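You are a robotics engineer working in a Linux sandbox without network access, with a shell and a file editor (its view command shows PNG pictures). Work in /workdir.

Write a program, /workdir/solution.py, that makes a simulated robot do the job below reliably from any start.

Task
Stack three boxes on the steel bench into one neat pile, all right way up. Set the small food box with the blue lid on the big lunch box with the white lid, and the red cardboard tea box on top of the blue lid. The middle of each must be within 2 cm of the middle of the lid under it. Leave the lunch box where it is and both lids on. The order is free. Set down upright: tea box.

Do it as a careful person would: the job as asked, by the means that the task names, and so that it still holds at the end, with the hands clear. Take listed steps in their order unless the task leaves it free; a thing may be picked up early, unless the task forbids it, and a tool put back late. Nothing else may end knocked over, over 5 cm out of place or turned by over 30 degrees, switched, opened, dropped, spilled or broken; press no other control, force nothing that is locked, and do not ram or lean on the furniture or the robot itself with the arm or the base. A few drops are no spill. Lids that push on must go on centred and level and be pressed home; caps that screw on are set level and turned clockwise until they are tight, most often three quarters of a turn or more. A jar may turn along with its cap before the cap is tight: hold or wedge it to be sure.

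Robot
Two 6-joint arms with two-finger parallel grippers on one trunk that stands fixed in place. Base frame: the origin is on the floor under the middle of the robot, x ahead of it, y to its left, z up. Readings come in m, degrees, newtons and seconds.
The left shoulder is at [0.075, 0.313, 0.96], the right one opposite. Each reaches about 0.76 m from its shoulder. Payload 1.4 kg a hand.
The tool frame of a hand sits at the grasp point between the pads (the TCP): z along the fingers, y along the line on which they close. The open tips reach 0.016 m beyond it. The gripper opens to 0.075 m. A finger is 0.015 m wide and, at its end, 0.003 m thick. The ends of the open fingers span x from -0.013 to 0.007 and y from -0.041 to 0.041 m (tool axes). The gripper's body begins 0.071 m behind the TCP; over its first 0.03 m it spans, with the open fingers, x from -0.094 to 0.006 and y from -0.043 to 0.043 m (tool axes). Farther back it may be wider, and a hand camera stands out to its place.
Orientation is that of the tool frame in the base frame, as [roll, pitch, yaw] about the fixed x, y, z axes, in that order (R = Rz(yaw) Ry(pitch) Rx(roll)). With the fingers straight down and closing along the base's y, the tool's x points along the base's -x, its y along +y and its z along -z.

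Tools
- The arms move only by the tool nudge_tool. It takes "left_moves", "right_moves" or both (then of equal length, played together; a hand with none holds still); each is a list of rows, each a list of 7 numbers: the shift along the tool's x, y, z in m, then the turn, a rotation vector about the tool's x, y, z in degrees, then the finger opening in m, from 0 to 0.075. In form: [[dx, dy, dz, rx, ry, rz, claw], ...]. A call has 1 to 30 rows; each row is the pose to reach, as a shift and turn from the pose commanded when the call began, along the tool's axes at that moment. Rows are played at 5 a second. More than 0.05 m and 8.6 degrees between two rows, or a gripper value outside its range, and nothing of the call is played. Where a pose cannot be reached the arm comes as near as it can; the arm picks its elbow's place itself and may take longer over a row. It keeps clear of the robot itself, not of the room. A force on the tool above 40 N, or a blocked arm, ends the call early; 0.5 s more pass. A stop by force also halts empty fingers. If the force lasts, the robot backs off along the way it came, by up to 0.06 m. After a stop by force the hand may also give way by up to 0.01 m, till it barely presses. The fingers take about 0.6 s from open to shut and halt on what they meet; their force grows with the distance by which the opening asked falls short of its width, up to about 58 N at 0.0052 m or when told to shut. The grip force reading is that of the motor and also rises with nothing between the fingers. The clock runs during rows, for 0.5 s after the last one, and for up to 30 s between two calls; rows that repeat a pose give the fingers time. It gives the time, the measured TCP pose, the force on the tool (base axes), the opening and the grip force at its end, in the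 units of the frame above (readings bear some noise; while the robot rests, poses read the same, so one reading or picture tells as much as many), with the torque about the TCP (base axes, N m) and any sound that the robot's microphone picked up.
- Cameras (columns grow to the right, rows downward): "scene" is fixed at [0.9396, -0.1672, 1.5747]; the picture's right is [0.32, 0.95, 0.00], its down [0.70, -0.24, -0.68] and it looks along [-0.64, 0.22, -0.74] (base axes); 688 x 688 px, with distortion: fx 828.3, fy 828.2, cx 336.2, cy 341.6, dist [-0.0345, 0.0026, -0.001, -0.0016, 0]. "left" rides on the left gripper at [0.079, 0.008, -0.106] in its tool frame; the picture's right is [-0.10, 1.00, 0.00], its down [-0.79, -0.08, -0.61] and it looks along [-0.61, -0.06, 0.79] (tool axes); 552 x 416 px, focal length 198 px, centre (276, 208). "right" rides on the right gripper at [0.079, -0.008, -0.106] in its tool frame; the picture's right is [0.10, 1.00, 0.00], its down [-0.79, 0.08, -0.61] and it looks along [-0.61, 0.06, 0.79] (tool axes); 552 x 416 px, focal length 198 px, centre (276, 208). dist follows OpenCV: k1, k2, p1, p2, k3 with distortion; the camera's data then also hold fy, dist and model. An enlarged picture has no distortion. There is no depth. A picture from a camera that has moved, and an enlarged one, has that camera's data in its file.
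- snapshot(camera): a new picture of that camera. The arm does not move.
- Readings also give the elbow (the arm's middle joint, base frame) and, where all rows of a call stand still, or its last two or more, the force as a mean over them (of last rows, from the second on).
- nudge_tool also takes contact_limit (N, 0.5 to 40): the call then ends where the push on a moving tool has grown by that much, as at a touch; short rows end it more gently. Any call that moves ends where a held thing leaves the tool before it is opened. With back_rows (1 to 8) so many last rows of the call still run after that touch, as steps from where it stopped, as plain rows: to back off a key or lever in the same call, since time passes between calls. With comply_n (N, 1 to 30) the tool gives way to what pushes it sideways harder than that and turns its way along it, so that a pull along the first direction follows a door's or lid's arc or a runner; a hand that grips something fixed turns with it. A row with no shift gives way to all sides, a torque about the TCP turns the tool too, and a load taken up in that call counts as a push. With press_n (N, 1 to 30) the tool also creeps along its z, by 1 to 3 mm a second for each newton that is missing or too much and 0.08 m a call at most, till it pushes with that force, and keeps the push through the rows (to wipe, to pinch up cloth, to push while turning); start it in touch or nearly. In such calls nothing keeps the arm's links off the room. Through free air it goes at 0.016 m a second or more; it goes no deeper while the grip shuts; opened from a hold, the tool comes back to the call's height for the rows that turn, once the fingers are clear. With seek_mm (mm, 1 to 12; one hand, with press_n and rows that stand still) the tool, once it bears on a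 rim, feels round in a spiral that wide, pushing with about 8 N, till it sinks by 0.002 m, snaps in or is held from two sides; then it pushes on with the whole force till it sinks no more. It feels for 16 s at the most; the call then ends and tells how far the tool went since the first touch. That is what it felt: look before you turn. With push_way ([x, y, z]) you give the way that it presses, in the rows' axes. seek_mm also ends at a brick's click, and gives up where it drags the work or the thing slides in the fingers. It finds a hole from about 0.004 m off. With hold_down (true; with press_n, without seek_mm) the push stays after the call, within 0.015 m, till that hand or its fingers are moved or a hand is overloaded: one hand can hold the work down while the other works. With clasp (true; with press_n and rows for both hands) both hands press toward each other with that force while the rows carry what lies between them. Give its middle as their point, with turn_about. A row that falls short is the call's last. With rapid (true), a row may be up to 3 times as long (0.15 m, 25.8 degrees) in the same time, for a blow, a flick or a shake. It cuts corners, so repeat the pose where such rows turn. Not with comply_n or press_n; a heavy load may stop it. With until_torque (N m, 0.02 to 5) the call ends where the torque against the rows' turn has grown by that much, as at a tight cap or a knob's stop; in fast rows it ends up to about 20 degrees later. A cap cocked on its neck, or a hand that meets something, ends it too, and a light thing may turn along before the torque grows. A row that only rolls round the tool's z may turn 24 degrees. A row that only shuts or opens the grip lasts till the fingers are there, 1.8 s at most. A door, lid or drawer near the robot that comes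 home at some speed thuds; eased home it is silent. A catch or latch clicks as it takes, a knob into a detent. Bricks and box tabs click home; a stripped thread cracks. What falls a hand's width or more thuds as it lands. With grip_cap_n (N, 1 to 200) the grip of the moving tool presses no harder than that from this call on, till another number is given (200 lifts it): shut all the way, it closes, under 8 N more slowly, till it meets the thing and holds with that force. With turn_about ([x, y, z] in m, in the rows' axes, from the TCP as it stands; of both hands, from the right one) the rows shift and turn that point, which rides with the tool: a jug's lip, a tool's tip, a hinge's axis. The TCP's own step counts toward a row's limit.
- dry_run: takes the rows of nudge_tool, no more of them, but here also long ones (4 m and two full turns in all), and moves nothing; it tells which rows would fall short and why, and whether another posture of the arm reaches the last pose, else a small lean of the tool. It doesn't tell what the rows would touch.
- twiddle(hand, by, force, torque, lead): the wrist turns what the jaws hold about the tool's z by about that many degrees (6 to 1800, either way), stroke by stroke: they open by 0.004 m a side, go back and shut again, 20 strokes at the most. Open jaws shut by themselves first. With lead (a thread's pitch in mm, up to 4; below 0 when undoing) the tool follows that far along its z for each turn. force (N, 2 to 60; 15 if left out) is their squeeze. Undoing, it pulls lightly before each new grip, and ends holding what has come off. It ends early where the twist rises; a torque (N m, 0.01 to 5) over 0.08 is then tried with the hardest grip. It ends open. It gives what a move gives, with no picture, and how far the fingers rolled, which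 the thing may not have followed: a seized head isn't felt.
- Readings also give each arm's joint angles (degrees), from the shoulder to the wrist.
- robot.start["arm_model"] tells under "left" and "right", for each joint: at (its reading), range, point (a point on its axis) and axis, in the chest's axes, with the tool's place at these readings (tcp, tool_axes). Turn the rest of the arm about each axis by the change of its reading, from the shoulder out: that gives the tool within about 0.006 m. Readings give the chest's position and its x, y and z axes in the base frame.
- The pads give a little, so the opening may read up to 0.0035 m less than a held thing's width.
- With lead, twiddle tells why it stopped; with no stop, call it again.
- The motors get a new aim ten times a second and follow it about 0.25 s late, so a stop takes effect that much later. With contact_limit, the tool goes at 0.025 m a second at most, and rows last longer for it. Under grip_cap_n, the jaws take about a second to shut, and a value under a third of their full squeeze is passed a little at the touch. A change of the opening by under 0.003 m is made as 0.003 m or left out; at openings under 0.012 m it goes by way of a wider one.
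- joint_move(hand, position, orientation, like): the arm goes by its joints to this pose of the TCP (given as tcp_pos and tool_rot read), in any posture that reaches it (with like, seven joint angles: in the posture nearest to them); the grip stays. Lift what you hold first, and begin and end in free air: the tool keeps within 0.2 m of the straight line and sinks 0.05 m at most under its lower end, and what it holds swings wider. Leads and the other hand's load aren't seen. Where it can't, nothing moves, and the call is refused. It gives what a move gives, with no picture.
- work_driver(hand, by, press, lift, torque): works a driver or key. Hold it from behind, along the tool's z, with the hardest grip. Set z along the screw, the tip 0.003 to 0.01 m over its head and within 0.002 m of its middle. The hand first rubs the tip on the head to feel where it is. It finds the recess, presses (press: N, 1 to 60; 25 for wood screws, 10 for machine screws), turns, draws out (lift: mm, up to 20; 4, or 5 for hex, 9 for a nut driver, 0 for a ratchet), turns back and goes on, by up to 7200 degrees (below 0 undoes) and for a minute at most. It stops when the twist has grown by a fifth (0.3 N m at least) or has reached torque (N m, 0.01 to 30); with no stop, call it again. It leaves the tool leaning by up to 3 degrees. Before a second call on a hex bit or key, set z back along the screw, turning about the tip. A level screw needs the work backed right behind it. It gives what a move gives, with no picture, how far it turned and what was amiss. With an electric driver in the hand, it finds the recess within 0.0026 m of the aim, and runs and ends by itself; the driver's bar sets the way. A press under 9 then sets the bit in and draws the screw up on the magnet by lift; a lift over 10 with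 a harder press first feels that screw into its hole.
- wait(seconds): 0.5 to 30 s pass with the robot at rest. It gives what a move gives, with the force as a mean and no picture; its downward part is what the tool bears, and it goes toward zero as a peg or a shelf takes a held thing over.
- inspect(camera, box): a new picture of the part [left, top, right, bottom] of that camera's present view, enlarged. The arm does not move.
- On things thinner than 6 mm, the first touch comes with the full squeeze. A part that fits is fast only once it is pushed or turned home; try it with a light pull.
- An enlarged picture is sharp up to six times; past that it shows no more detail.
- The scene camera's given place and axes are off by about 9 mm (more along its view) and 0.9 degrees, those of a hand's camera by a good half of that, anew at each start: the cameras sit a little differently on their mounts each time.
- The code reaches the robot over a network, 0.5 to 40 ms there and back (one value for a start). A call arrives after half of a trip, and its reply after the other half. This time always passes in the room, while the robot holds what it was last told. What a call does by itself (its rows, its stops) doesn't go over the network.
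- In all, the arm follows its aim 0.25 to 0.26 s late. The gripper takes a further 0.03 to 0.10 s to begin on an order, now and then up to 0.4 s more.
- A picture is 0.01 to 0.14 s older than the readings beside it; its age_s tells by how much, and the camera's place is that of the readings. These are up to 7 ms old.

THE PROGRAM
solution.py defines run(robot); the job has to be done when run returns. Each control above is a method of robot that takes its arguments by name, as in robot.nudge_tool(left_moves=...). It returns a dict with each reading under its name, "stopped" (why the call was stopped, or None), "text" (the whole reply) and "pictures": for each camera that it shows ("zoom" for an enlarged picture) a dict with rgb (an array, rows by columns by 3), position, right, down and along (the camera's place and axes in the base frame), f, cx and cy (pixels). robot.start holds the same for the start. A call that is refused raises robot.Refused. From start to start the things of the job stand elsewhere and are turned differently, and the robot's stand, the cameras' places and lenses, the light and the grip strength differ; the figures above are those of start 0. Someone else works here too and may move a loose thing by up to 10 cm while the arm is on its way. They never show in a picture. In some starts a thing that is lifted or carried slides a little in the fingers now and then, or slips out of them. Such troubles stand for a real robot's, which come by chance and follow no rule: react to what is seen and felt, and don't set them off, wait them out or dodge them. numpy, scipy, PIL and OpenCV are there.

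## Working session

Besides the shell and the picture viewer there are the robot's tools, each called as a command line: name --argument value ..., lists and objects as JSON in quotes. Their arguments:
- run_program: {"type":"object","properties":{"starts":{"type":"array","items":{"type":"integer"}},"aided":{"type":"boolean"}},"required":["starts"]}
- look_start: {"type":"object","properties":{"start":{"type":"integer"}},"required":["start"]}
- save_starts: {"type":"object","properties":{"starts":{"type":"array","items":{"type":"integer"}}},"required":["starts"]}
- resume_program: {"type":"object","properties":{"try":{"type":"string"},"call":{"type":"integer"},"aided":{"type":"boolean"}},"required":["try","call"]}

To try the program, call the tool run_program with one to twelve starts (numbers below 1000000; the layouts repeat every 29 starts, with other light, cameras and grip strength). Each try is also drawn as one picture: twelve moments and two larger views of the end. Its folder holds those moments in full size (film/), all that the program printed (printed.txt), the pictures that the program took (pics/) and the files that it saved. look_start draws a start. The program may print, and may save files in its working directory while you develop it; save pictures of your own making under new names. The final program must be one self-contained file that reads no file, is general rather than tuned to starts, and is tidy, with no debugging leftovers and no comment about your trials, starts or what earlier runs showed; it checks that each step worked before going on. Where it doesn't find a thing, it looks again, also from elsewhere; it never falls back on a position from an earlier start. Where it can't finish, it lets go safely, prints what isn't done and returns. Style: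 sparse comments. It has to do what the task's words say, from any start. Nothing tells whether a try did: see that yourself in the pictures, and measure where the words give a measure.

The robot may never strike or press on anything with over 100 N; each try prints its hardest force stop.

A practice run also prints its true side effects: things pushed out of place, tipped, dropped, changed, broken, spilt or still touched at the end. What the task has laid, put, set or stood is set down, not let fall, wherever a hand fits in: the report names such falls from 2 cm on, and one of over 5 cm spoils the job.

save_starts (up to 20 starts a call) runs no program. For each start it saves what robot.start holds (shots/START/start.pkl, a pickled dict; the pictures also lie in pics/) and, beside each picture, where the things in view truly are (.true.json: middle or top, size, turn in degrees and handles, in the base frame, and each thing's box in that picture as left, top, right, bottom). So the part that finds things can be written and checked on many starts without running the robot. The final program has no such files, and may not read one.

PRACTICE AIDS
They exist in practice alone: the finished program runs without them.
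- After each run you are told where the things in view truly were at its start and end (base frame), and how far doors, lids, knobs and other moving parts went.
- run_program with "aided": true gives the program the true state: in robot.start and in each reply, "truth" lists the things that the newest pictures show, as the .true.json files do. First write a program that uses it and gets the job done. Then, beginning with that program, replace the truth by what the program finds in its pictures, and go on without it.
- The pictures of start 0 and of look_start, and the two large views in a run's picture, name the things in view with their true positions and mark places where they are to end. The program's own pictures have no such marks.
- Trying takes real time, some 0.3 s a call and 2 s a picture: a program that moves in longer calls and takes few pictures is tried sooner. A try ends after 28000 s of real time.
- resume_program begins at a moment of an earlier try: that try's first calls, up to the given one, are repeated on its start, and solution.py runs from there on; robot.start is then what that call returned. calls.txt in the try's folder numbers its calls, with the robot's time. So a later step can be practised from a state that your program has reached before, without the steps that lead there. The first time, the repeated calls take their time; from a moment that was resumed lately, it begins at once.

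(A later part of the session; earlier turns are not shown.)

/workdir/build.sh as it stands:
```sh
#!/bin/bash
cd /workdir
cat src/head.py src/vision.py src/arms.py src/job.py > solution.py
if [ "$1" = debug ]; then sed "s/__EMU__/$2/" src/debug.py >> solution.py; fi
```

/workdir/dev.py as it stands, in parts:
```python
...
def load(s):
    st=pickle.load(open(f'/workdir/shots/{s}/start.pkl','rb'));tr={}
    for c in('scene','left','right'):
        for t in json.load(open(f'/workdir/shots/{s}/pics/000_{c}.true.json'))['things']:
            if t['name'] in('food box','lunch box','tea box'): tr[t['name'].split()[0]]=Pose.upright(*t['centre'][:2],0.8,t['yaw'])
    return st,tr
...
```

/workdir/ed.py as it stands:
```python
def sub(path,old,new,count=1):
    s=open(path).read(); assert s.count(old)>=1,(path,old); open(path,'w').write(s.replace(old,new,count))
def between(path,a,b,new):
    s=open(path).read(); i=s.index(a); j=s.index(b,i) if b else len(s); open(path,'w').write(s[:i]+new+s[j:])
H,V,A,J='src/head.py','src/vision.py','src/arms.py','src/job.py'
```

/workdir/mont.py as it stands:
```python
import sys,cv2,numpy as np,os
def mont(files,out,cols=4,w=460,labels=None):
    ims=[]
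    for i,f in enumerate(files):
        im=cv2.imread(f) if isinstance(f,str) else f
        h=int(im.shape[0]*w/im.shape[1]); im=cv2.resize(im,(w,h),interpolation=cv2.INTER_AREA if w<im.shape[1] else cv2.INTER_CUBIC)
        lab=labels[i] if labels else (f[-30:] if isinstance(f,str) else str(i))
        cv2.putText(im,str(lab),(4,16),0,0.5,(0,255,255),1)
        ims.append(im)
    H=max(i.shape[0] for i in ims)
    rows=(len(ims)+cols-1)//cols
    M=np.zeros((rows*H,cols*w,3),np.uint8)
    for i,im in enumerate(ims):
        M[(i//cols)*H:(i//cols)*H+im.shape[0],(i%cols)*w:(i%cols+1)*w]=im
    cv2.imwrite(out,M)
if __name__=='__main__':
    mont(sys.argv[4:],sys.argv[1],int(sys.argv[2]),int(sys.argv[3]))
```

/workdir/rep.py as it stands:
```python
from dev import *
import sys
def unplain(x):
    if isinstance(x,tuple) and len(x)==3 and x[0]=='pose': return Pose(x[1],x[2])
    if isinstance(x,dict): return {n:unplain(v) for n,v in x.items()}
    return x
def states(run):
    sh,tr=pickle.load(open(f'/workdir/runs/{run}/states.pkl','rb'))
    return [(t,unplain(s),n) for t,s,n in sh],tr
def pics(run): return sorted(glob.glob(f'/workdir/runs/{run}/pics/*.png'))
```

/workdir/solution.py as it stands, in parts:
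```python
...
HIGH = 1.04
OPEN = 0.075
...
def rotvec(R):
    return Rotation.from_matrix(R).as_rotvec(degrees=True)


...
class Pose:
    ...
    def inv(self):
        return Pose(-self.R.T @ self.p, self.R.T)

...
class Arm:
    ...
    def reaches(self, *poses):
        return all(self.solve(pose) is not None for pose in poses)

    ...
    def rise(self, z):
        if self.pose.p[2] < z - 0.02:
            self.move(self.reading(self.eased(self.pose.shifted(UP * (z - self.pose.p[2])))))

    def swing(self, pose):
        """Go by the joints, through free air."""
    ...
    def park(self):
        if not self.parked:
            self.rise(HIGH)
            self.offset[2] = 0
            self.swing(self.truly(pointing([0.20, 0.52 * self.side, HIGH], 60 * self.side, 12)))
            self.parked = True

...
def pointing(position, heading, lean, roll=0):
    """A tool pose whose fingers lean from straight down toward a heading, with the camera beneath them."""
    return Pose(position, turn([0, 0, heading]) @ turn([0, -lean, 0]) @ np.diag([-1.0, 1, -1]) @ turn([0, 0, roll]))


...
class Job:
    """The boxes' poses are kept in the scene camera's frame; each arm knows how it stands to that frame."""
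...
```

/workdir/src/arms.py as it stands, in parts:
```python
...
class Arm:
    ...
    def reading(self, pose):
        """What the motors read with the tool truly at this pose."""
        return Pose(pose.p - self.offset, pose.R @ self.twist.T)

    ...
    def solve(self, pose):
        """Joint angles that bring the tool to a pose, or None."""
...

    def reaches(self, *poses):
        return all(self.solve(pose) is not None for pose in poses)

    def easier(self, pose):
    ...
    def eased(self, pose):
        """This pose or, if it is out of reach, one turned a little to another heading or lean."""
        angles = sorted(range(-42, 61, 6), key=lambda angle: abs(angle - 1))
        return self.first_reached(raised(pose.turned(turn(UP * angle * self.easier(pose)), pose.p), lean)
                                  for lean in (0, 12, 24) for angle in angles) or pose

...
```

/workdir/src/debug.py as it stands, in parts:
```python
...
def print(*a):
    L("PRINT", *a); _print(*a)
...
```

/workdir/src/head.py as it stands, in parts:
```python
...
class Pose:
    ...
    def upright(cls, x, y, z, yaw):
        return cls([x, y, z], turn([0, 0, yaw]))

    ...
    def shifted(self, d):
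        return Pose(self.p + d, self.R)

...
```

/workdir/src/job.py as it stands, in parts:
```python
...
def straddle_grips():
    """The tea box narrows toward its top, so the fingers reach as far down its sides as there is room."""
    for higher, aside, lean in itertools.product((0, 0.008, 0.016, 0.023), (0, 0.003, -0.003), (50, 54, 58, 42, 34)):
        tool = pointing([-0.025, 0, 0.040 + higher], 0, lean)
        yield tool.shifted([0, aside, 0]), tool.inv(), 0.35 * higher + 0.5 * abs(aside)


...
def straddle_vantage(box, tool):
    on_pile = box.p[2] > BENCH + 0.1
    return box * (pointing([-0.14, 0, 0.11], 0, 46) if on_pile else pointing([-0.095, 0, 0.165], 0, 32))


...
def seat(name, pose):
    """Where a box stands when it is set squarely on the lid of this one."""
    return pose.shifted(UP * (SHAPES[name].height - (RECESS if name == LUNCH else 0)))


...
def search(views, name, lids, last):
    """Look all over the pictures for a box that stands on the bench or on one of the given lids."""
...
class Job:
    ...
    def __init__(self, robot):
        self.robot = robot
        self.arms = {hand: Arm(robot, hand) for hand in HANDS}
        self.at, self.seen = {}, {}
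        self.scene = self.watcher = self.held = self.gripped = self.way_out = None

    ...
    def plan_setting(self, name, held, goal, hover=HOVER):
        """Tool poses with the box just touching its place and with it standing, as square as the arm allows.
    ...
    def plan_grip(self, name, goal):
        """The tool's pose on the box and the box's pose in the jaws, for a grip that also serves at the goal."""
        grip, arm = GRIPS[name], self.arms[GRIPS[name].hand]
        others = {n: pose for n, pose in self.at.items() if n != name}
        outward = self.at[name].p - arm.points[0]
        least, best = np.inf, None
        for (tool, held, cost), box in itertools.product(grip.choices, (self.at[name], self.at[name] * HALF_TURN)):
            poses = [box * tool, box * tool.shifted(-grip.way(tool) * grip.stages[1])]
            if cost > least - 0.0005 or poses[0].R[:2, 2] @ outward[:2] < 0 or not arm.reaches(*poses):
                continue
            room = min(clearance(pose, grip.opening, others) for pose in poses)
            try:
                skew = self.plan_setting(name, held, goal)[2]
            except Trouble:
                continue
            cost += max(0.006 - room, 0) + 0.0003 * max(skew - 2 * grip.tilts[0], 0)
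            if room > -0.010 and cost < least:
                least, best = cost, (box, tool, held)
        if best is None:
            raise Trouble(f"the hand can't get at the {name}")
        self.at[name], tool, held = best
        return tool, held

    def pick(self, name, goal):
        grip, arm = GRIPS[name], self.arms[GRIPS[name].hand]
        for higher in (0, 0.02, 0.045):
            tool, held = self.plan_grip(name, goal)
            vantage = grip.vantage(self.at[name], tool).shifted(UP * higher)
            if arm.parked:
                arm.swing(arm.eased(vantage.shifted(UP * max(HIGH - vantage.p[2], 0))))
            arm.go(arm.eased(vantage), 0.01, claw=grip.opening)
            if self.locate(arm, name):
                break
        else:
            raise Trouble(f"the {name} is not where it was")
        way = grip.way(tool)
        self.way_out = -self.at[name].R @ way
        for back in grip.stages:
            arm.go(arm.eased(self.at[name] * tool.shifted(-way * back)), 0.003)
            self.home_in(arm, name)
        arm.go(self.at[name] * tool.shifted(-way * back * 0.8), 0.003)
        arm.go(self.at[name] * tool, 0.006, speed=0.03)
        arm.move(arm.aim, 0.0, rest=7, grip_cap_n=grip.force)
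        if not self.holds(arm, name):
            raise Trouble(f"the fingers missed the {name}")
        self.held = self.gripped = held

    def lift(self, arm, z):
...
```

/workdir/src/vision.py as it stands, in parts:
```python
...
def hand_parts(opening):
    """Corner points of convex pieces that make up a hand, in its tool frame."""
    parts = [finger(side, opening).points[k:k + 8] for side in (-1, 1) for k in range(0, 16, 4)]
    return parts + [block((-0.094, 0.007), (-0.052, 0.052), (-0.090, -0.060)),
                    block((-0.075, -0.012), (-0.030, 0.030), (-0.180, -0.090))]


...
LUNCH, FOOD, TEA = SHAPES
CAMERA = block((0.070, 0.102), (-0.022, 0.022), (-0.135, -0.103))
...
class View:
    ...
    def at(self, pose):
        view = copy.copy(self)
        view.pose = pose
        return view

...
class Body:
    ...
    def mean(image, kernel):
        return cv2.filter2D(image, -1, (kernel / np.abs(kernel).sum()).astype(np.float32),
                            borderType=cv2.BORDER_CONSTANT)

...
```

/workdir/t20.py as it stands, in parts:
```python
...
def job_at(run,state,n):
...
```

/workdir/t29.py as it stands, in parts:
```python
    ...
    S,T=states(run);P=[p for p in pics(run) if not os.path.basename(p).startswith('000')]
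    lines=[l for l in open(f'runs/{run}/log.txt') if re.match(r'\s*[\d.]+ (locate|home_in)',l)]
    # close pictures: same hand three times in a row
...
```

```bash
cd /workdir && W=230 ./lg 026_start115 70 135 all | grep -v "  track\| align \|search" | head -50; grep -n "joint_move\|nudge" runs/026_start115/calls.txt | sed -n '78,92p' | cut -c1-250
```

```text
 70.9 watch right True err [-7. -11. -7.] [-0. 1.6 0.8]
 70.9 track lunch q 0.80 [0.487 -0.067 0.8 ] y90.2
 70.9 track food q 0.87 [0.489 -0.069 0.866] y-88.2
 70.9 track tea q 0.40 [0.387 -0.318 0.8 ] y0.6
 70.9 survey lunc [0.487 -0.067 0.8 ] y90.2 | food [0.489 -0.069 0.866] y-88.2 | tea [0.387 -0.318 0.8 ] y0.6 offsets 3 inf RELERR [1. 1. -0.] tilt 0/0 RELERR [3. -2. 0.] tilt 0/0
 70.9 true food [0.491, -0.063, 0.896] y-89.0 | tea [0.387, -0.31, 0.839] y0.0 | lunc [0.49, -0.06, 0.831] y-90.0 t0
 73.2 track lunch q 0.63 [0.487 -0.067 0.8 ] y90.0
 73.2 track food q 0.88 [0.489 -0.069 0.866] y-88.2
 73.2 track tea q 0.61 [0.381 -0.318 0.8 ] y0.7
 77.3 watch left True err [-13. -3. -1.] [-0.6 0.7 2. ]
 77.3 plan tea dip 40 heading 0
 80.8 go r 1 calls [0.292 -0.32 0.963] miss [0. 1. 2.] lag [-1. 1. 0.] w 0.0749 F [0.5, -0.1, 2.0]
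 80.8 track tea q 0.53 [0.387 -0.318 0.8 ] y0.4
 80.8 track tea q 0.48 [0.387 -0.312 0.8 ] y6.0
 80.8 locate tea [0.387 -0.312 0.8 ] y6.0 True err [-8. -7. -9.] [-1.2 0.2 1.1]
 80.8 true food [0.491, -0.063, 0.896] y-89.0 | tea [0.387, -0.31, 0.839] y0.0 | lunc [0.49, -0.06, 0.831] y-90.0 t0
 83.2 go r 1 calls [0.297 -0.321 0.895] miss [0. -1. -0.] lag [-1. 0. -0.] w 0.0749 F [3.0, 0.9, 2.1]
 83.2 track tea q 0.53 [0.388 -0.318 0.8 ] y0.4
 83.2 home_in tea [0.388 -0.318 0.8 ] y0.4 None err [-6. -6. -13.] [-1.2 0. 1.6]
 83.2 true food [0.491, -0.063, 0.896] y-89.0 | tea [0.387, -0.31, 0.839] y0.0 | lunc [0.49, -0.06, 0.831] y-90.0 t0
 85.0 go r 1 calls [0.319 -0.319 0.875] miss [0. 1. 1.] lag [-1. 1. 0.] w 0.0749 F [-0.9, -2.4, -2.6]
 85.0 track tea q 0.50 [0.388 -0.318 0.8 ] y0.5
 85.0 home_in tea [0.388 -0.318 0.8 ] y0.4 None err [-3. -8. -14.] [-1.2 -0.1 1.5]
 85.0 true food [0.491, -0.063, 0.896] y-89.0 | tea [0.387, -0.31, 0.839] y0.0 | lunc [0.49, -0.06, 0.831] y-90.0 t0
 86.6 go r 1 calls [0.328 -0.319 0.869] miss [0. 1. -0.] lag [-1. 2. -1.] w 0.0749 F [-1.1, -1.2, 2.0]
 89.9 go r 2 calls [0.365 -0.317 0.841] miss [-3. -1. -1.] lag [2. -0. 1.] w 0.0749 F [-2.7, 0.4, 0.2]
 92.4 picked tea w 0.0643 q [-1. -10. 0. 159. -18. 90. -3.]
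 94.7 go r 2 calls [0.366 -0.317 0.861] miss [-1. 0. -1.] lag [9. -0. 11.] w 0.0643 F [-1.4, -0.3, -3.0]
 94.7 held tea q [0.52 0.64 0.49 0.84 0.84] #19 w 0.0643 drot [1.5 -0.3 -1.4] dp [2. -0. -6.] => [0.386 -0.318 0.824] y0.1 t2.5 err [-2. -7. -13.] 
 94.7 true food [0.491, -0.063, 0.896] y-89.0 | tea [0.387, -0.31, 0.859] y0.0 t2 | lunc [0.49, -0.06, 0.831] y-90.0 t0
 98.1 STOPPED stopped in row 7 (right hand): the held thing left the tool; the commanded pose is now the measured one
 104.3 PRINT Looking again: the right arm was stopped (stopped in row 7 (right hand): the held thing left the tool; the commanded pose is now the measured one).
 106.1 track lunch q 0.63 [0.487 -0.067 0.8 ] y90.1
 106.1 track food q 0.88 [0.489 -0.069 0.866] y-88.2
 106.1 track tea q 0.58 [0.355 -0.319 0.8 ] y-2.3
 111.3 watch right True err [-8. -10. -2.] [0.6 2.1 0.9]
 111.3 track lunch q 0.76 [0.487 -0.067 0.8 ] y90.2
 111.3 track food q 0.88 [0.489 -0.069 0.866] y-88.2
 111.3 track tea q 0.39 [0.355 -0.319 0.8 ] y-2.4
 111.3 survey lunc [0.487 -0.067 0.8 ] y90.2 | food [0.489 -0.069 0.866] y-88.2 | tea [0.355 -0.319 0.8 ] y-2.4 offsets 3 inf RELERR [1. 1. -0.] tilt 0/0 RELERR [-4. -2. 0.] tilt 0/0
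 111.3 true food [0.491, -0.063, 0.896] y-89.0 | tea [0.361, -0.311, 0.839] y-3.0 | lunc [0.49, -0.06, 0.831] y-90.0 t0
 114.2 track lunch q 0.64 [0.487 -0.067 0.8 ] y90.0
 114.2 track food q 0.90 [0.489 -0.069 0.866] y-88.2
 114.2 track tea q 0.58 [0.355 -0.319 0.8 ] y-2.4
 117.5 watch left True err [-15. -3. -0.] [-0.8 0.5 1.6]
 117.5 plan tea dip 40 heading 0
 121.0 go r 1 calls [0.26 -0.313 0.966] miss [0. -1. -1.] lag [0. -1. -2.] w 0.0749 F [1.0, 0.5, 1.3]
 121.0 track tea q 0.53 [0.355 -0.319 0.8 ] y-2.2
 121.0 track tea q 0.27 [0.355 -0.319 0.8 ] y-2.4
 121.0 locate tea [0.355 -0.319 0.8 ] y-2.4 True err [-13. -7. -10.] [-0.6 0.3 1.8]
135:135 141.1 s joint_move
136:136 142.4 s nudge_tool
138:138 144.3 s joint_move
139:139 145.9 s nudge_tool
143:143 147.8 s nudge_tool
144:144 149.6 s nudge_tool
145:145 151.5 s nudge_tool
146:146 152.7 s nudge_tool
147:147 154.1 s joint_move
148:148 155.8 s joint_move
150:150 157.8 s joint_move
151:151 161.1 s nudge_tool
155:155 163.8 s joint_move
157:157 165.8 s joint_move
158:158 167.1 s nudge_tool
```

```bash
cd /workdir && W=420 ./lg 026_start115 121 133 all | grep -v "track\|align\|search\|true" | head -20; cat > t37.py <<'E'
from t20 import *
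run='026_start115';S,T=states(run)
for tag,s,n in S:
    if s['t']>120 and s['t']<130: print(tag,s['t'],s['arms']['right']['angles'],s['arms']['right']['read'].p,s['arms']['right']['read'].tilt)
job=job_at(run,S[0][1],0);arm=job.arms['right'];print(arm.range)
st=job.robot.start;print(st['arm_model']['right']['range'],arm.points)
E
python t37.py; python mont.py v/a.jpg 3 460 $(ls runs/026_start115/pics/*scene.png | awk -F/ '{n=substr($4,1,3)+0; if(n>=118 && n<=136) print}' | head -6)
```

```text
 121.0 go r 1 calls [0.26 -0.313 0.966] miss [0. -1. -1.] lag [0. -1. -2.] w 0.0749 F [1.0, 0.5, 1.3]
 121.0 locate tea [0.355 -0.319 0.8 ] y-2.4 True err [-13. -7. -10.] [-0.6 0.3 1.8]
 123.0 TEXT right hand out of reach, approached as far as the arm can: row 2 (row 2: the arm would meet the robot's body; short by 0.021 m and 6.0 degrees) ['stopped', 'text', 'time_s', 'chest position', 'chest axes', 'truth', 'pictures']
 124.7 go r 1 calls [0.239 -0.311 0.96 ] miss [-1. 0. 3.] lag [-1. 0. 7.] w 0.0749 F [-0.6, -1.4, -2.6]
 126.9 go r 1 calls [0.187 -0.309 1.011] miss [0. 1. -2.] lag [-0. 1. 5.] w 0.0749 F [0.6, -0.7, -3.0]
 129.4 PRINT Looking again: the right arm was stopped (it fell short).
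locate 121.0 [-0.7, -37.8, 136.7, 46.9, 90.4, 0.5] [ 0.268  -0.3032  0.9663] 145.9
survey 129.4 [-57.3, -3.3, 93.2, 77.4, 90.6, 2.2] [ 0.2    -0.5185  1.0399] 167.29961277407125
[[-146.  171.]
 [ -86.  116.]
 [  25.  173.]
 [ -86.   86.]
 [   4.  176.]
 [-116.  116.]]
[[-148.0, 173.0], [-88.0, 118.0], [0.0, 0.0], [2.0, 175.0], [-88.0, 88.0], [2.0, 178.0], [-118.0, 118.0]] [[ 0.06   -0.3001  0.9191]
 [ 0.0779 -0.2912  0.96  ]
 [ 0.1115 -0.2746  1.2213]
 [ 0.333  -0.1653  1.2724]
 [ 0.3688 -0.1476  1.1986]
 [ 0.3337 -0.1651  1.1631]]
```

View /workdir/v/a.jpg

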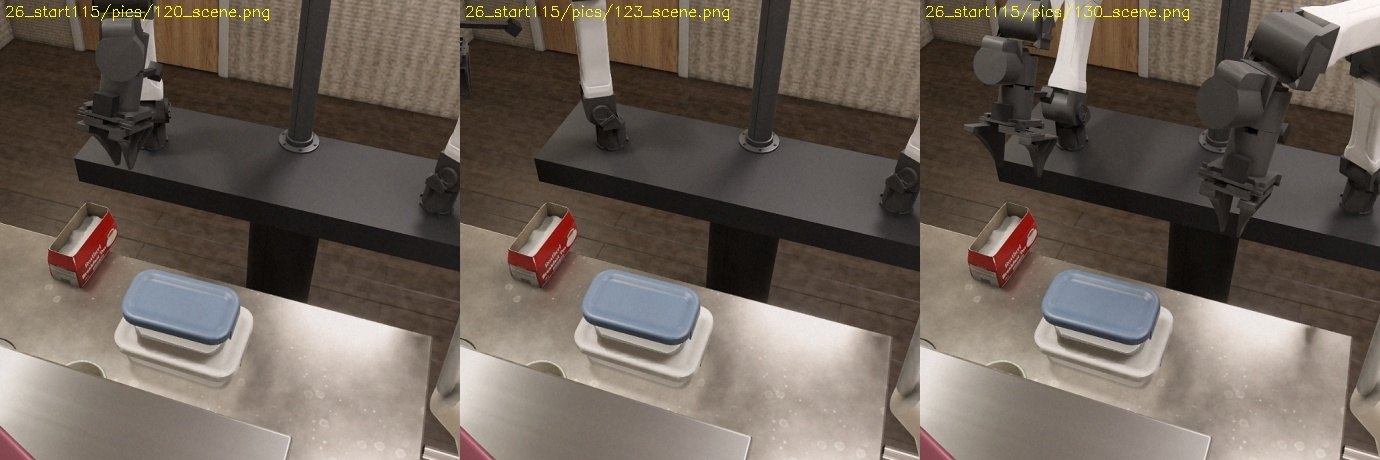

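```bash
cd /workdir && ./build.sh && cat >> solution.py <<'E'


def run(robot):
    import pickle
    job = Job(robot)
    out = []
    for hand in ("right", "left"):
        arm = job.arms[hand]
        arm.rise(HIGH)
        cases = []
        if hand == "right":
            cases = [(y, z, h, lean, 0) for y in (-0.45, -0.31, -0.16) for z in (0.85, 0.88, 0.91, 0.96) for h, lean in ((0, 58), (0, 50), (0, 34), (25, 50), (-25, 50))]
        else:
            cases = [(y, z, h, lean, -90) for y in (0.31, 0.16, 0.0) for z in (0.87, 0.93) for h, lean in ((-30, 78), (0, 78), (-30, 60))]
        arm.swing(pointing([0.38, 0.25 * arm.side, HIGH], 0, 50))
        for y, z, h, lean, roll in cases:
            xs = np.arange(0.45, 0.16, -0.01)[:29]
            poses = [pointing([x, y, z], h, lean, roll) for x in xs]
            rows = []
            for p in poses:
                c = arm.aim.inv() * p
                rows.append(np.r_[c.p, rotvec(c.R), OPEN if hand == "right" else 0.044].round(5).tolist())
            r = robot.dry_run(**{hand + "_moves": rows})
            out.append((hand, y, z, h, lean, roll, xs, r["text"], [arm.reaches(p) for p in poses]))
        arm.park()
    pickle.dump(out, open("dry.pkl", "wb"))
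E
```

```text
(no output)
```

run_program --starts '[115]' --aided true

```text
start 115: the program ran to its end; ended at 15 s after 83 calls; force stops 0; side effects: none; picture: runs/027_start115/film.png
truly, at the start (base frame, m): food box middle [0.48, 0.17, 0.83], turned -90.0 degrees; lid middle [0.49, -0.06, 0.861], turned -90.0 degrees; tea box middle [0.387, -0.31, 0.839], turned 0.0 degrees; lid middle [0.48, 0.17, 0.859], turned -90.0 degrees; tumbler middle [0.65, -0.3, 0.846], turned -90.0 degrees; handleless tea cup middle [0.635, -0.385, 0.839], turned -90.0 degrees; mug middle [0.65, -0.175, 0.847], turned -70.0 degrees; lunch box middle [0.49, -0.06, 0.831], turned -90.0 degrees; teapot lid middle [0.67, -0.508, 0.903], turned 80.0 degrees; teapot middle [0.67, -0.51, 0.847], turned 80.0 degrees; top bench unit drawer middle [0.647, -0.072, 0.688], slid to 0.0 (shut 0.0, open 0.605); mug middle [0.71, -0.06, 0.847], turned -120.0 degrees; toaster lever middle [0.856, -0.26, 0.926], slid to -0.0 (shut 0.0, open 0.076); handleless tea cup middle [0.805, -0.105, 0.839], turned -90.0 degrees; measuring jug middle [0.85, -0.435, 0.862], turned 10.0 degrees; toaster middle [0.887, -0.26, 0.895], turned -90.0 degrees
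truly, at the end (base frame, m): food box middle [0.48, 0.17, 0.83], turned -90.0 degrees; lid middle [0.49, -0.06, 0.861], turned -90.0 degrees; tea box middle [0.387, -0.31, 0.839], turned 0.0 degrees; lid middle [0.48, 0.17, 0.859], turned -90.0 degrees
truly, parts that move: top bench unit drawer slides from 0 (shut) to 605 (open) mm: 0 at the start, 0 to 0 on the way, 0 at the end; toaster lever slides from 0 (shut) to 76 (open) mm: -0 at the start, -0 to -0 on the way, -0 at the end
```

```bash
cd /workdir && python - <<'E'
import pickle
out=pickle.load(open('runs/027_start115/dry.pkl','rb'))
print(out[21][:6],out[21][7][:900])
print(out[65][:6],out[65][7][:500])
E
```

```text
('right', -0.31, 0.85, 0, 50, 0) right hand would fall short: row 14, 15, 16, 17, 18, 19, 20, 21, 22, 23, 24, 25, 26, 27, 28, 29 (row 14: the arm would meet the robot's body; short by 0.004 m and 0.0 degrees; no clear posture reaches the last pose from here)
('left', 0.31, 0.93, -30, 60, -90) left hand would fall short: row 20, 21, 22, 23, 24, 25, 26, 27, 28, 29 (row 20: the arm would meet the robot's body; short by 0.009 m and 0.0 degrees; no clear posture reaches the last pose from here)
```

```bash
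cd /workdir && cat > t38.py <<'E'
from dev import *
import re
out=pickle.load(open('runs/027_start115/dry.pkl','rb'))
for hand,y,z,h,lean,roll,xs,text,reach in out:
    m=re.search(r'\(row (\d+): ([^;]*); short by ([\d.]+) m',text)
    mine=next((x for x,r in zip(xs,reach) if not r),None)
    if not m: print(hand[0],y,z,h,lean,'free',mine);continue
    x=xs[int(m.group(1))-1]+float(m.group(3));p=pointing([x,y,z],h,lean,roll)
    cam=p(CAMERA);back=p(hand_parts(OPEN)[-1]);c=cam.mean(0);b=p([0,0,-0.18])
    print(hand[0],y,z,h,lean,'x %.3f'%x,m.group(2)[-12:],'mine',mine and round(mine,2),'cam',c.round(3),'wrist',b.round(3))
E
python t38.py
```

```text
r -0.45 0.85 0 58 x 0.189 robot's body mine None cam [ 0.043 -0.45   0.84 ] wrist [ 0.036 -0.45   0.945]
r -0.45 0.85 0 50 x 0.184 robot's body mine None cam [ 0.038 -0.45   0.861] wrist [ 0.046 -0.45   0.966]
r -0.45 0.85 0 34 x 0.177 robot's body mine None cam [ 0.039 -0.45   0.901] wrist [ 0.076 -0.45   0.999]
r -0.45 0.85 25 50 x 0.201 robot's body mine 0.17 cam [ 0.068 -0.512  0.861] wrist [ 0.076 -0.508  0.966]
r -0.45 0.85 -25 50 x 0.317 robot's body mine None cam [ 0.184 -0.388  0.861] wrist [ 0.192 -0.392  0.966]
r -0.45 0.88 0 58 free None
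r -0.45 0.88 0 50 free None
r -0.45 0.88 0 34 free None
r -0.45 0.88 25 50 free 0.16999999999999976
r -0.45 0.88 -25 50 x 0.234 robot's body mine None cam [ 0.101 -0.388  0.891] wrist [ 0.109 -0.392  0.996]
r -0.45 0.91 0 58 free None
r -0.45 0.91 0 50 free None
r -0.45 0.91 0 34 free None
r -0.45 0.91 25 50 free 0.16999999999999976
r -0.45 0.91 -25 50 free None
r -0.45 0.96 0 58 free None
r -0.45 0.96 0 50 free None
r -0.45 0.96 0 34 free None
r -0.45 0.96 25 50 free 0.16999999999999976
r -0.45 0.96 -25 50 free None
r -0.31 0.85 0 58 x 0.324 robot's body mine 0.33 cam [ 0.178 -0.31   0.84 ] wrist [ 0.171 -0.31   0.945]
r -0.31 0.85 0 50 x 0.324 robot's body mine 0.28 cam [ 0.178 -0.31   0.861] wrist [ 0.186 -0.31   0.966]
r -0.31 0.85 0 34 x 0.256 robot's body mine None cam [ 0.118 -0.31   0.901] wrist [ 0.155 -0.31   0.999]
r -0.31 0.85 25 50 x 0.309 robot's body mine None cam [ 0.176 -0.372  0.861] wrist [ 0.184 -0.368  0.966]
r -0.31 0.85 -25 50 x 0.316 robot's body mine 0.24 cam [ 0.183 -0.248  0.861] wrist [ 0.191 -0.252  0.966]
r -0.31 0.88 0 58 x 0.320 robot's body mine 0.29 cam [ 0.174 -0.31   0.87 ] wrist [ 0.167 -0.31   0.975]
r -0.31 0.88 0 50 x 0.264 robot's body mine 0.2 cam [ 0.118 -0.31   0.891] wrist [ 0.126 -0.31   0.996]
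r -0.31 0.88 0 34 x 0.276 robot's body mine None cam [ 0.138 -0.31   0.931] wrist [ 0.175 -0.31   1.029]
r -0.31 0.88 25 50 x 0.236 robot's body mine None cam [ 0.103 -0.372  0.891] wrist [ 0.111 -0.368  0.996]
r -0.31 0.88 -25 50 x 0.254 robot's body mine None cam [ 0.121 -0.248  0.891] wrist [ 0.129 -0.252  0.996]
r -0.31 0.91 0 58 x 0.262 robot's body mine 0.22 cam [ 0.116 -0.31   0.9  ] wrist [ 0.109 -0.31   1.005]
r -0.31 0.91 0 50 x 0.284 robot's body mine 0.19 cam [ 0.138 -0.31   0.921] wrist [ 0.146 -0.31   1.026]
r -0.31 0.91 0 34 x 0.282 robot's body mine None cam [ 0.144 -0.31   0.961] wrist [ 0.181 -0.31   1.059]
r -0.31 0.91 25 50 x 0.202 robot's body mine None cam [ 0.069 -0.372  0.921] wrist [ 0.077 -0.368  1.026]
r -0.31 0.91 -25 50 x 0.260 robot's body mine None cam [ 0.127 -0.248  0.921] wrist [ 0.135 -0.252  1.026]
r -0.31 0.96 0 58 x 0.292 robot's body mine 0.17 cam [ 0.146 -0.31   0.95 ] wrist [ 0.139 -0.31   1.055]
r -0.31 0.96 0 50 x 0.291 robot's body mine None cam [ 0.145 -0.31   0.971] wrist [ 0.153 -0.31   1.076]
r -0.31 0.96 0 34 x 0.255 robot's body mine None cam [ 0.117 -0.31   1.011] wrist [ 0.154 -0.31   1.109]
r -0.31 0.96 25 50 x 0.174 he shoulder) mine 0.17 cam [ 0.041 -0.372  0.971] wrist [ 0.049 -0.368  1.076]
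r -0.31 0.96 -25 50 x 0.271 robot's body mine 0.17 cam [ 0.138 -0.248  0.971] wrist [ 0.146 -0.252  1.076]
r -0.16 0.85 0 58 x 0.324 robot's body mine None cam [ 0.178 -0.16   0.84 ] wrist [ 0.171 -0.16   0.945]
r -0.16 0.85 0 50 x 0.324 robot's body mine None cam [ 0.178 -0.16   0.861] wrist [ 0.186 -0.16   0.966]
r -0.16 0.85 0 34 x 0.178 robot's body mine None cam [ 0.04  -0.16   0.901] wrist [ 0.077 -0.16   0.999]
r -0.16 0.85 25 50 x 0.309 robot's body mine 0.2 cam [ 0.176 -0.222  0.861] wrist [ 0.184 -0.218  0.966]
r -0.16 0.85 -25 50 x 0.316 robot's body mine 0.17 cam [ 0.183 -0.098  0.861] wrist [ 0.191 -0.102  0.966]
r -0.16 0.88 0 58 x 0.320 robot's body mine None cam [ 0.174 -0.16   0.87 ] wrist [ 0.167 -0.16   0.975]
r -0.16 0.88 0 50 free None
r -0.16 0.88 0 34 free None
r -0.16 0.88 25 50 x 0.242 robot's body mine None cam [ 0.109 -0.222  0.891] wrist [ 0.117 -0.218  0.996]
r -0.16 0.88 -25 50 free 0.16999999999999976
r -0.16 0.91 0 58 free None
r -0.16 0.91 0 50 free None
r -0.16 0.91 0 34 free None
r -0.16 0.91 25 50 x 0.228 robot's body mine None cam [ 0.095 -0.222  0.921] wrist [ 0.103 -0.218  1.026]
r -0.16 0.91 -25 50 free 0.16999999999999976
r -0.16 0.96 0 58 free None
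r -0.16 0.96 0 50 free None
r -0.16 0.96 0 34 free None
r -0.16 0.96 25 50 x 0.239 robot's body mine None cam [ 0.106 -0.222  0.971] wrist [ 0.114 -0.218  1.076]
r -0.16 0.96 -25 50 free 0.16999999999999976
l 0.31 0.87 -30 78 x 0.264 robot's body mine None cam [0.12  0.294 0.895] wrist [0.112 0.398 0.907]
l 0.31 0.87 0 78 x 0.460 he shoulder) mine 0.45 cam [0.344 0.224 0.895] wrist [0.284 0.31  0.907]
l 0.31 0.87 -30 60 x 0.261 robot's body mine None cam [0.129 0.287 0.93 ] wrist [0.126 0.388 0.96 ]
l 0.31 0.93 -30 78 x 0.280 robot's body mine None cam [0.136 0.294 0.955] wrist [0.128 0.398 0.967]
l 0.31 0.93 0 78 x 0.386 he shoulder) mine 0.39 cam [0.27  0.224 0.955] wrist [0.21  0.31  0.967]
l 0.31 0.93 -30 60 x 0.269 robot's body mine None cam [0.137 0.287 0.99 ] wrist [0.134 0.388 1.02 ]
l 0.16 0.87 -30 78 x 0.431 he shoulder) mine 0.44 cam [0.287 0.144 0.895] wrist [0.279 0.248 0.907]
l 0.16 0.87 0 78 x 0.455 he shoulder) mine 0.45 cam [0.339 0.074 0.895] wrist [0.279 0.16  0.907]
l 0.16 0.87 -30 60 x 0.319 he shoulder) mine 0.33 cam [0.187 0.137 0.93 ] wrist [0.184 0.238 0.96 ]
l 0.16 0.93 -30 78 x 0.350 he shoulder) mine 0.36 cam [0.206 0.144 0.955] wrist [0.198 0.248 0.967]
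l 0.16 0.93 0 78 x 0.365 he shoulder) mine 0.37 cam [0.249 0.074 0.955] wrist [0.189 0.16  0.967]
l 0.16 0.93 -30 60 x 0.236 robot's body mine 0.26 cam [0.104 0.137 0.99 ] wrist [0.101 0.238 1.02 ]
l 0.0 0.87 -30 78 x 0.361 he shoulder) mine 0.38 cam [ 0.217 -0.016  0.895] wrist [0.209 0.088 0.907]
l 0.0 0.87 0 78 x 0.319 he shoulder) mine 0.33 cam [ 0.203 -0.086  0.895] wrist [0.143 0.    0.907]
l 0.0 0.87 -30 60 x 0.245 robot's body mine 0.21 cam [ 0.113 -0.023  0.93 ] wrist [0.11  0.078 0.96 ]
l 0.0 0.93 -30 78 free None
l 0.0 0.93 0 78 x 0.319 he shoulder) mine 0.33 cam [ 0.203 -0.086  0.955] wrist [0.143 0.    0.967]
l 0.0 0.93 -30 60 x 0.206 he shoulder) mine 0.21 cam [ 0.074 -0.023  0.99 ] wrist [0.071 0.078 1.02 ]
```

```bash
cd /workdir && for d in $(grep -l "left the tool" runs/01[5-9]*/log.txt runs/02*/log.txt); do echo "$d"; awk '/      true/{match($0,/tea +\[[^|]*/); t=substr($0,RSTART,RLENGTH); if(f){print "   after ",t; f=0}; last=t} /STOPPED/{print "   before",last, $6,$7; f=1}' $d; done | paste - - - | sed 's/  */ /g; s/\/log.txt//'; python - <<'E'
import pickle,glob,numpy as np
print({tuple(np.round(pickle.load(open(f,'rb'))['chest position'],2)) for f in glob.glob('/workdir/shots/*/start.pkl')})
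E
cat t23.py
```

```text
runs/017_start8	 before tea [0.481, -0.25, 0.839] y0.0 t0 3 (right	 after tea [0.475, -0.25, 0.998] y3.0 t0 
runs/018_start12	 before tea [0.491, -0.178, 0.859] y2.0 t3 8 (right	 after tea [0.48, -0.171, 0.839] y5.0 t0 
runs/018_start14	 before tea [0.435, -0.174, 0.839] y-2.0 t0 8 (right	 after tea [0.431, -0.177, 0.839] y4.0 t0 
 before tea [0.434, -0.173, 0.862] y5.0 t2 8 (right	 after tea [0.404, -0.179, 0.839] y6.0 t0 	runs/019_start14
 before tea [0.443, -0.174, 0.859] y0.0 t2 6 (right	 after tea [0.429, -0.176, 0.839] y2.0 t0 	runs/020_start25
 before tea [0.508, -0.225, 0.86] y0.0 t3 6 (right	 after tea [0.48, -0.227, 0.839] y1.0 t0 	runs/020_start31
 before tea [0.408, -0.272, 0.86] y0.0 t2 5 (right	 after tea [0.405, -0.27, 0.839] y0.0 t0 	runs/024_start46
 before tea [0.453, -0.222, 0.864] y0.0 t3 7 (right	 after tea [0.418, -0.222, 0.839] y0.0 t0 	runs/025_start100
 before tea [0.366, -0.184, 0.858] y0.0 t2 7 (right	 after tea [0.351, -0.188, 0.839] y2.0 t0 	runs/025_start110
 before tea [0.399, -0.252, 0.863] y0.0 t3 7 (right	 after tea [0.373, -0.247, 0.839] y-1.0 t0 	runs/026_start115
 before tea [0.387, -0.31, 0.859] y0.0 t2 7 (right	 after tea [0.361, -0.311, 0.839] y-3.0 t0 	
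{(np.float64(0.0), np.float64(-0.0), np.float64(0.96))}
from dev import *
import sys
class R: pass
rng=np.random.default_rng(int(sys.argv[1]))
def gap(at,name):
    pts=at[name](ring(*SHAPES[name].half,0.003 if name==TEA else CORNER,0,8));pts=np.vstack([pts+(np.roll(pts,1,0)-pts)*k/6 for k in range(6)])
    return min(outline_distance(p.inv()(pts)[:,:2],SHAPES[n].half,0.003 if n==TEA else CORNER).min() for n,p in at.items() if n!=name)
for it in range(int(sys.argv[2])):
    s=rng.choice([s for s in STARTS if s<29]);st,tr=load(s);o=[];t0=time.time()
    r=R();r.start=st;j=Job(r);base={LUNCH:tr['lunch'],FOOD:tr['food'],TEA:tr['tea']}
    name=list(base)[it%3]
    while True:
        a=rng.uniform(0,6.28);d=rng.uniform(0.04,0.10);at=dict(base);p=base[name]
        at[name]=Pose.upright(p.p[0]+d*np.cos(a),p.p[1]+d*np.sin(a),0.8,p.yaw+rng.uniform(-25,25))
        X=at[name](SHAPES[name].points)[:,0]
        if gap(at,name)>0.008 and X.min()>base[FOOD].p[0]-0.17 and X.max()<base[FOOD].p[0]+0.13: break
    j.at=dict(at);g=seat(LUNCH,at[LUNCH]);bad=False
    try:
        tool,held=j.plan_grip(FOOD,g);a,_,sk=j.plan_setting(FOOD,held,g);o.append('dip %.0f hd %.0f set %.0f skew %d'%(tool.tilt-90,np.degrees(np.arctan2(tool.R[1,2],tool.R[0,2])),a.tilt-90,sk))
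        j.at[FOOD]=g;g=seat(FOOD,g)
        tool,held=j.plan_grip(TEA,g);a,_,sk=j.plan_setting(TEA,held,g);o.append('z %.0f lean %.0f set %.0f skew %d room %.0f'%(tool.p[2]*1000,180-tool.tilt,180-a.tilt,sk,1000*clearance(j.at[TEA]*tool,OPEN,{n:p for n,p in j.at.items() if n!=TEA})))
    except Trouble as e: o.append('FAIL '+str(e))
    print(s,name[:4],np.round(at[name].p[:2],2),'y%.0f gap %.0f'%(at[name].yaw,gap(at,name)*1000),' | '.join(o),'%.1fs'%(time.time()-t0),flush=True)
```

```bash
cd /workdir && python - <<'E'
from ed import *
sub(A,'''    def reaches(self, *poses):
        return all(self.solve(pose) is not None for pose in poses)
''','''    def clears_body(self, pose):
        """Whether the camera stays off the shoulder and off the bar that carries it."""
        x, y, z = self.reading(pose)(CAMERA.mean(0)) - self.points[0]
        return np.hypot(x, y) > 0.098 and (x > 0.127 or z > -0.024)

    def reaches(self, *poses):
        return all(self.clears_body(pose) and self.solve(pose) is not None for pose in poses)
''')
sub(J,'''    for higher, aside, lean in itertools.product((0, 0.008, 0.016, 0.023), (0, 0.003, -0.003), (50, 54, 58, 42, 34)):
''','''    leans = (50, 54, 58, 42, 34, 26, 18)
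    for higher, aside, lean in itertools.product((0, 0.008, 0.016, 0.023), (0, 0.003, -0.003), leans):
''')
sub(J,'''        self.at, self.seen = {}, {}
''','''        self.at, self.seen, self.failed_grips = {}, {}, []
''')
sub(J,'''            poses = [box * tool, box * tool.shifted(-grip.way(tool) * grip.stages[1])]
''','''            cost += 0.002 * sum(np.allclose(held.R, failed.R) for failed in self.failed_grips)
            poses = [box * tool, box * tool.shifted(-grip.way(tool) * grip.stages[1])]
''')
sub(J,'''        self.way_out = -self.at[name].R @ way
''','''        self.way_out = -self.at[name].R @ way
        self.failed_grips.append(held)
''')
sub(J,'''        self.held = self.gripped = held
''','''        self.held = self.gripped = self.failed_grips.pop()
''')
E
cat > t39.py <<'E'
from dev import *
import sys
class R: pass
st,tr=load(0);r=R();r.start=st;j=Job(r);arm=j.arms['right']
for lunch in [(0.49,-0.06),(0.44,-0.01),(0.54,0.04)][int(sys.argv[1])::2]:
  for y in (-0.39,-0.31,-0.25,-0.19):
    o=[]
    for x in (0.32,0.335,0.35,0.365,0.38,0.40):
        if x<lunch[0]-0.15: continue
        L=Pose.upright(*lunch,0.8,90);F=seat(LUNCH,L);j.at={LUNCH:L,FOOD:F,TEA:Pose.upright(x,y,0.8,0)};g=seat(FOOD,F)
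        try:
            tool,held=j.plan_grip(TEA,g);a,_,sk=j.plan_setting(TEA,held,g)
            s0=j.at[TEA]*tool.shifted(-tool.R[:,2]*0.085);v=straddle_vantage(j.at[TEA],tool)
            e0,ev=arm.eased(s0),arm.eased(v)
            f=lambda p,q:'%.0f%s'%(np.linalg.norm(rotvec(p.R@q.R.T)),'' if arm.reaches(p) else '!')
            o.append('%.3f z%.0f l%.0f sk%d e%s v%s'%(x,tool.p[2]*1000,180-tool.tilt,sk,f(e0,s0),f(ev,v)))
        except Trouble as e: o.append('%.3f FAIL'%x)
    print(lunch,y,' | '.join(o),flush=True)
E
export OMP_NUM_THREADS=1 OPENBLAS_NUM_THREADS=1; (python t39.py 0 > /tmp/s0.txt & python t39.py 1 > /tmp/s1.txt; wait); cat /tmp/s0.txt /tmp/s1.txt
```

```text
(0.49, -0.06) -0.39 0.350 z40 l34 sk5 e0 v0 | 0.365 z40 l42 sk0 e0 v0 | 0.380 z40 l42 sk0 e0 v0 | 0.400 z40 l42 sk0 e0 v0
(0.49, -0.06) -0.31 0.350 z40 l26 sk15 e0 v30 | 0.365 z40 l42 sk0 e18 v24 | 0.380 z40 l42 sk0 e6 v12 | 0.400 z40 l42 sk0 e0 v0
(0.49, -0.06) -0.25 0.350 z40 l34 sk5 e6 v12 | 0.365 z40 l42 sk0 e6 v6 | 0.380 z40 l42 sk0 e0 v0 | 0.400 z40 l42 sk0 e0 v0
(0.49, -0.06) -0.19 0.350 z40 l34 sk5 e0 v0 | 0.365 z40 l42 sk0 e0 v0 | 0.380 z40 l42 sk0 e0 v0 | 0.400 z40 l42 sk0 e0 v0
(0.54, 0.04) -0.39 0.400 z40 l42 sk25 e0 v0
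(0.54, 0.04) -0.31 0.400 z40 l42 sk25 e0 v0
(0.54, 0.04) -0.25 0.400 z40 l42 sk25 e0 v0
(0.54, 0.04) -0.19 0.400 z40 l42 sk25 e0 v0
(0.44, -0.01) -0.39 0.320 z40 l26 sk0 e0 v6 | 0.335 z40 l26 sk0 e0 v0 | 0.350 z40 l34 sk0 e0 v0 | 0.365 z40 l42 sk0 e0 v0 | 0.380 z40 l42 sk0 e0 v0 | 0.400 z40 l42 sk0 e0 v0
(0.44, -0.01) -0.31 0.320 z40 l18 sk14 e12 v36 | 0.335 z40 l18 sk14 e0 v30 | 0.350 z40 l26 sk0 e0 v30 | 0.365 z40 l42 sk0 e18 v24 | 0.380 z40 l42 sk0 e6 v12 | 0.400 z40 l42 sk0 e0 v0
(0.44, -0.01) -0.25 0.320 z40 l18 sk14 e0 v18 | 0.335 z40 l26 sk0 e6 v18 | 0.350 z40 l34 sk0 e6 v12 | 0.365 z40 l42 sk0 e6 v6 | 0.380 z40 l42 sk0 e0 v0 | 0.400 z40 l42 sk0 e0 v0
(0.44, -0.01) -0.19 0.320 z40 l26 sk0 e0 v0 | 0.335 z40 l26 sk0 e0 v0 | 0.350 z40 l34 sk0 e0 v0 | 0.365 z40 l42 sk0 e0 v0 | 0.380 z40 l42 sk0 e0 v0 | 0.400 z40 l42 sk0 e0 v0
```

```bash
cd /workdir && python - <<'E'
from ed import *
sub(A,'np.hypot(x, y) > 0.098 and','np.hypot(x, y) > (0.098 if z < 0.08 else 0.07) and')
E
export OMP_NUM_THREADS=1 OPENBLAS_NUM_THREADS=1; (python t23.py 5 24 > /tmp/s0.txt & python t23.py 6 24 > /tmp/s1.txt; wait); cat /tmp/s0.txt /tmp/s1.txt | grep -c .; cat /tmp/s0.txt /tmp/s1.txt | grep "FAIL\|skew [2-9][0-9]"; ./build.sh debug
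```

```text
48
2 food [0.33 0.23] y-99 gap 69 FAIL the hand can't get at the food box 0.1s
13 food [0.37 0.19] y-84 gap 21 FAIL the hand can't get at the food box 0.2s
12 lunc [0.5  0.02] y-65 gap 52 dip 12 hd 60 set 6 skew 6 | z 40 lean 50 set 50 skew 20 room 25 4.9s
```

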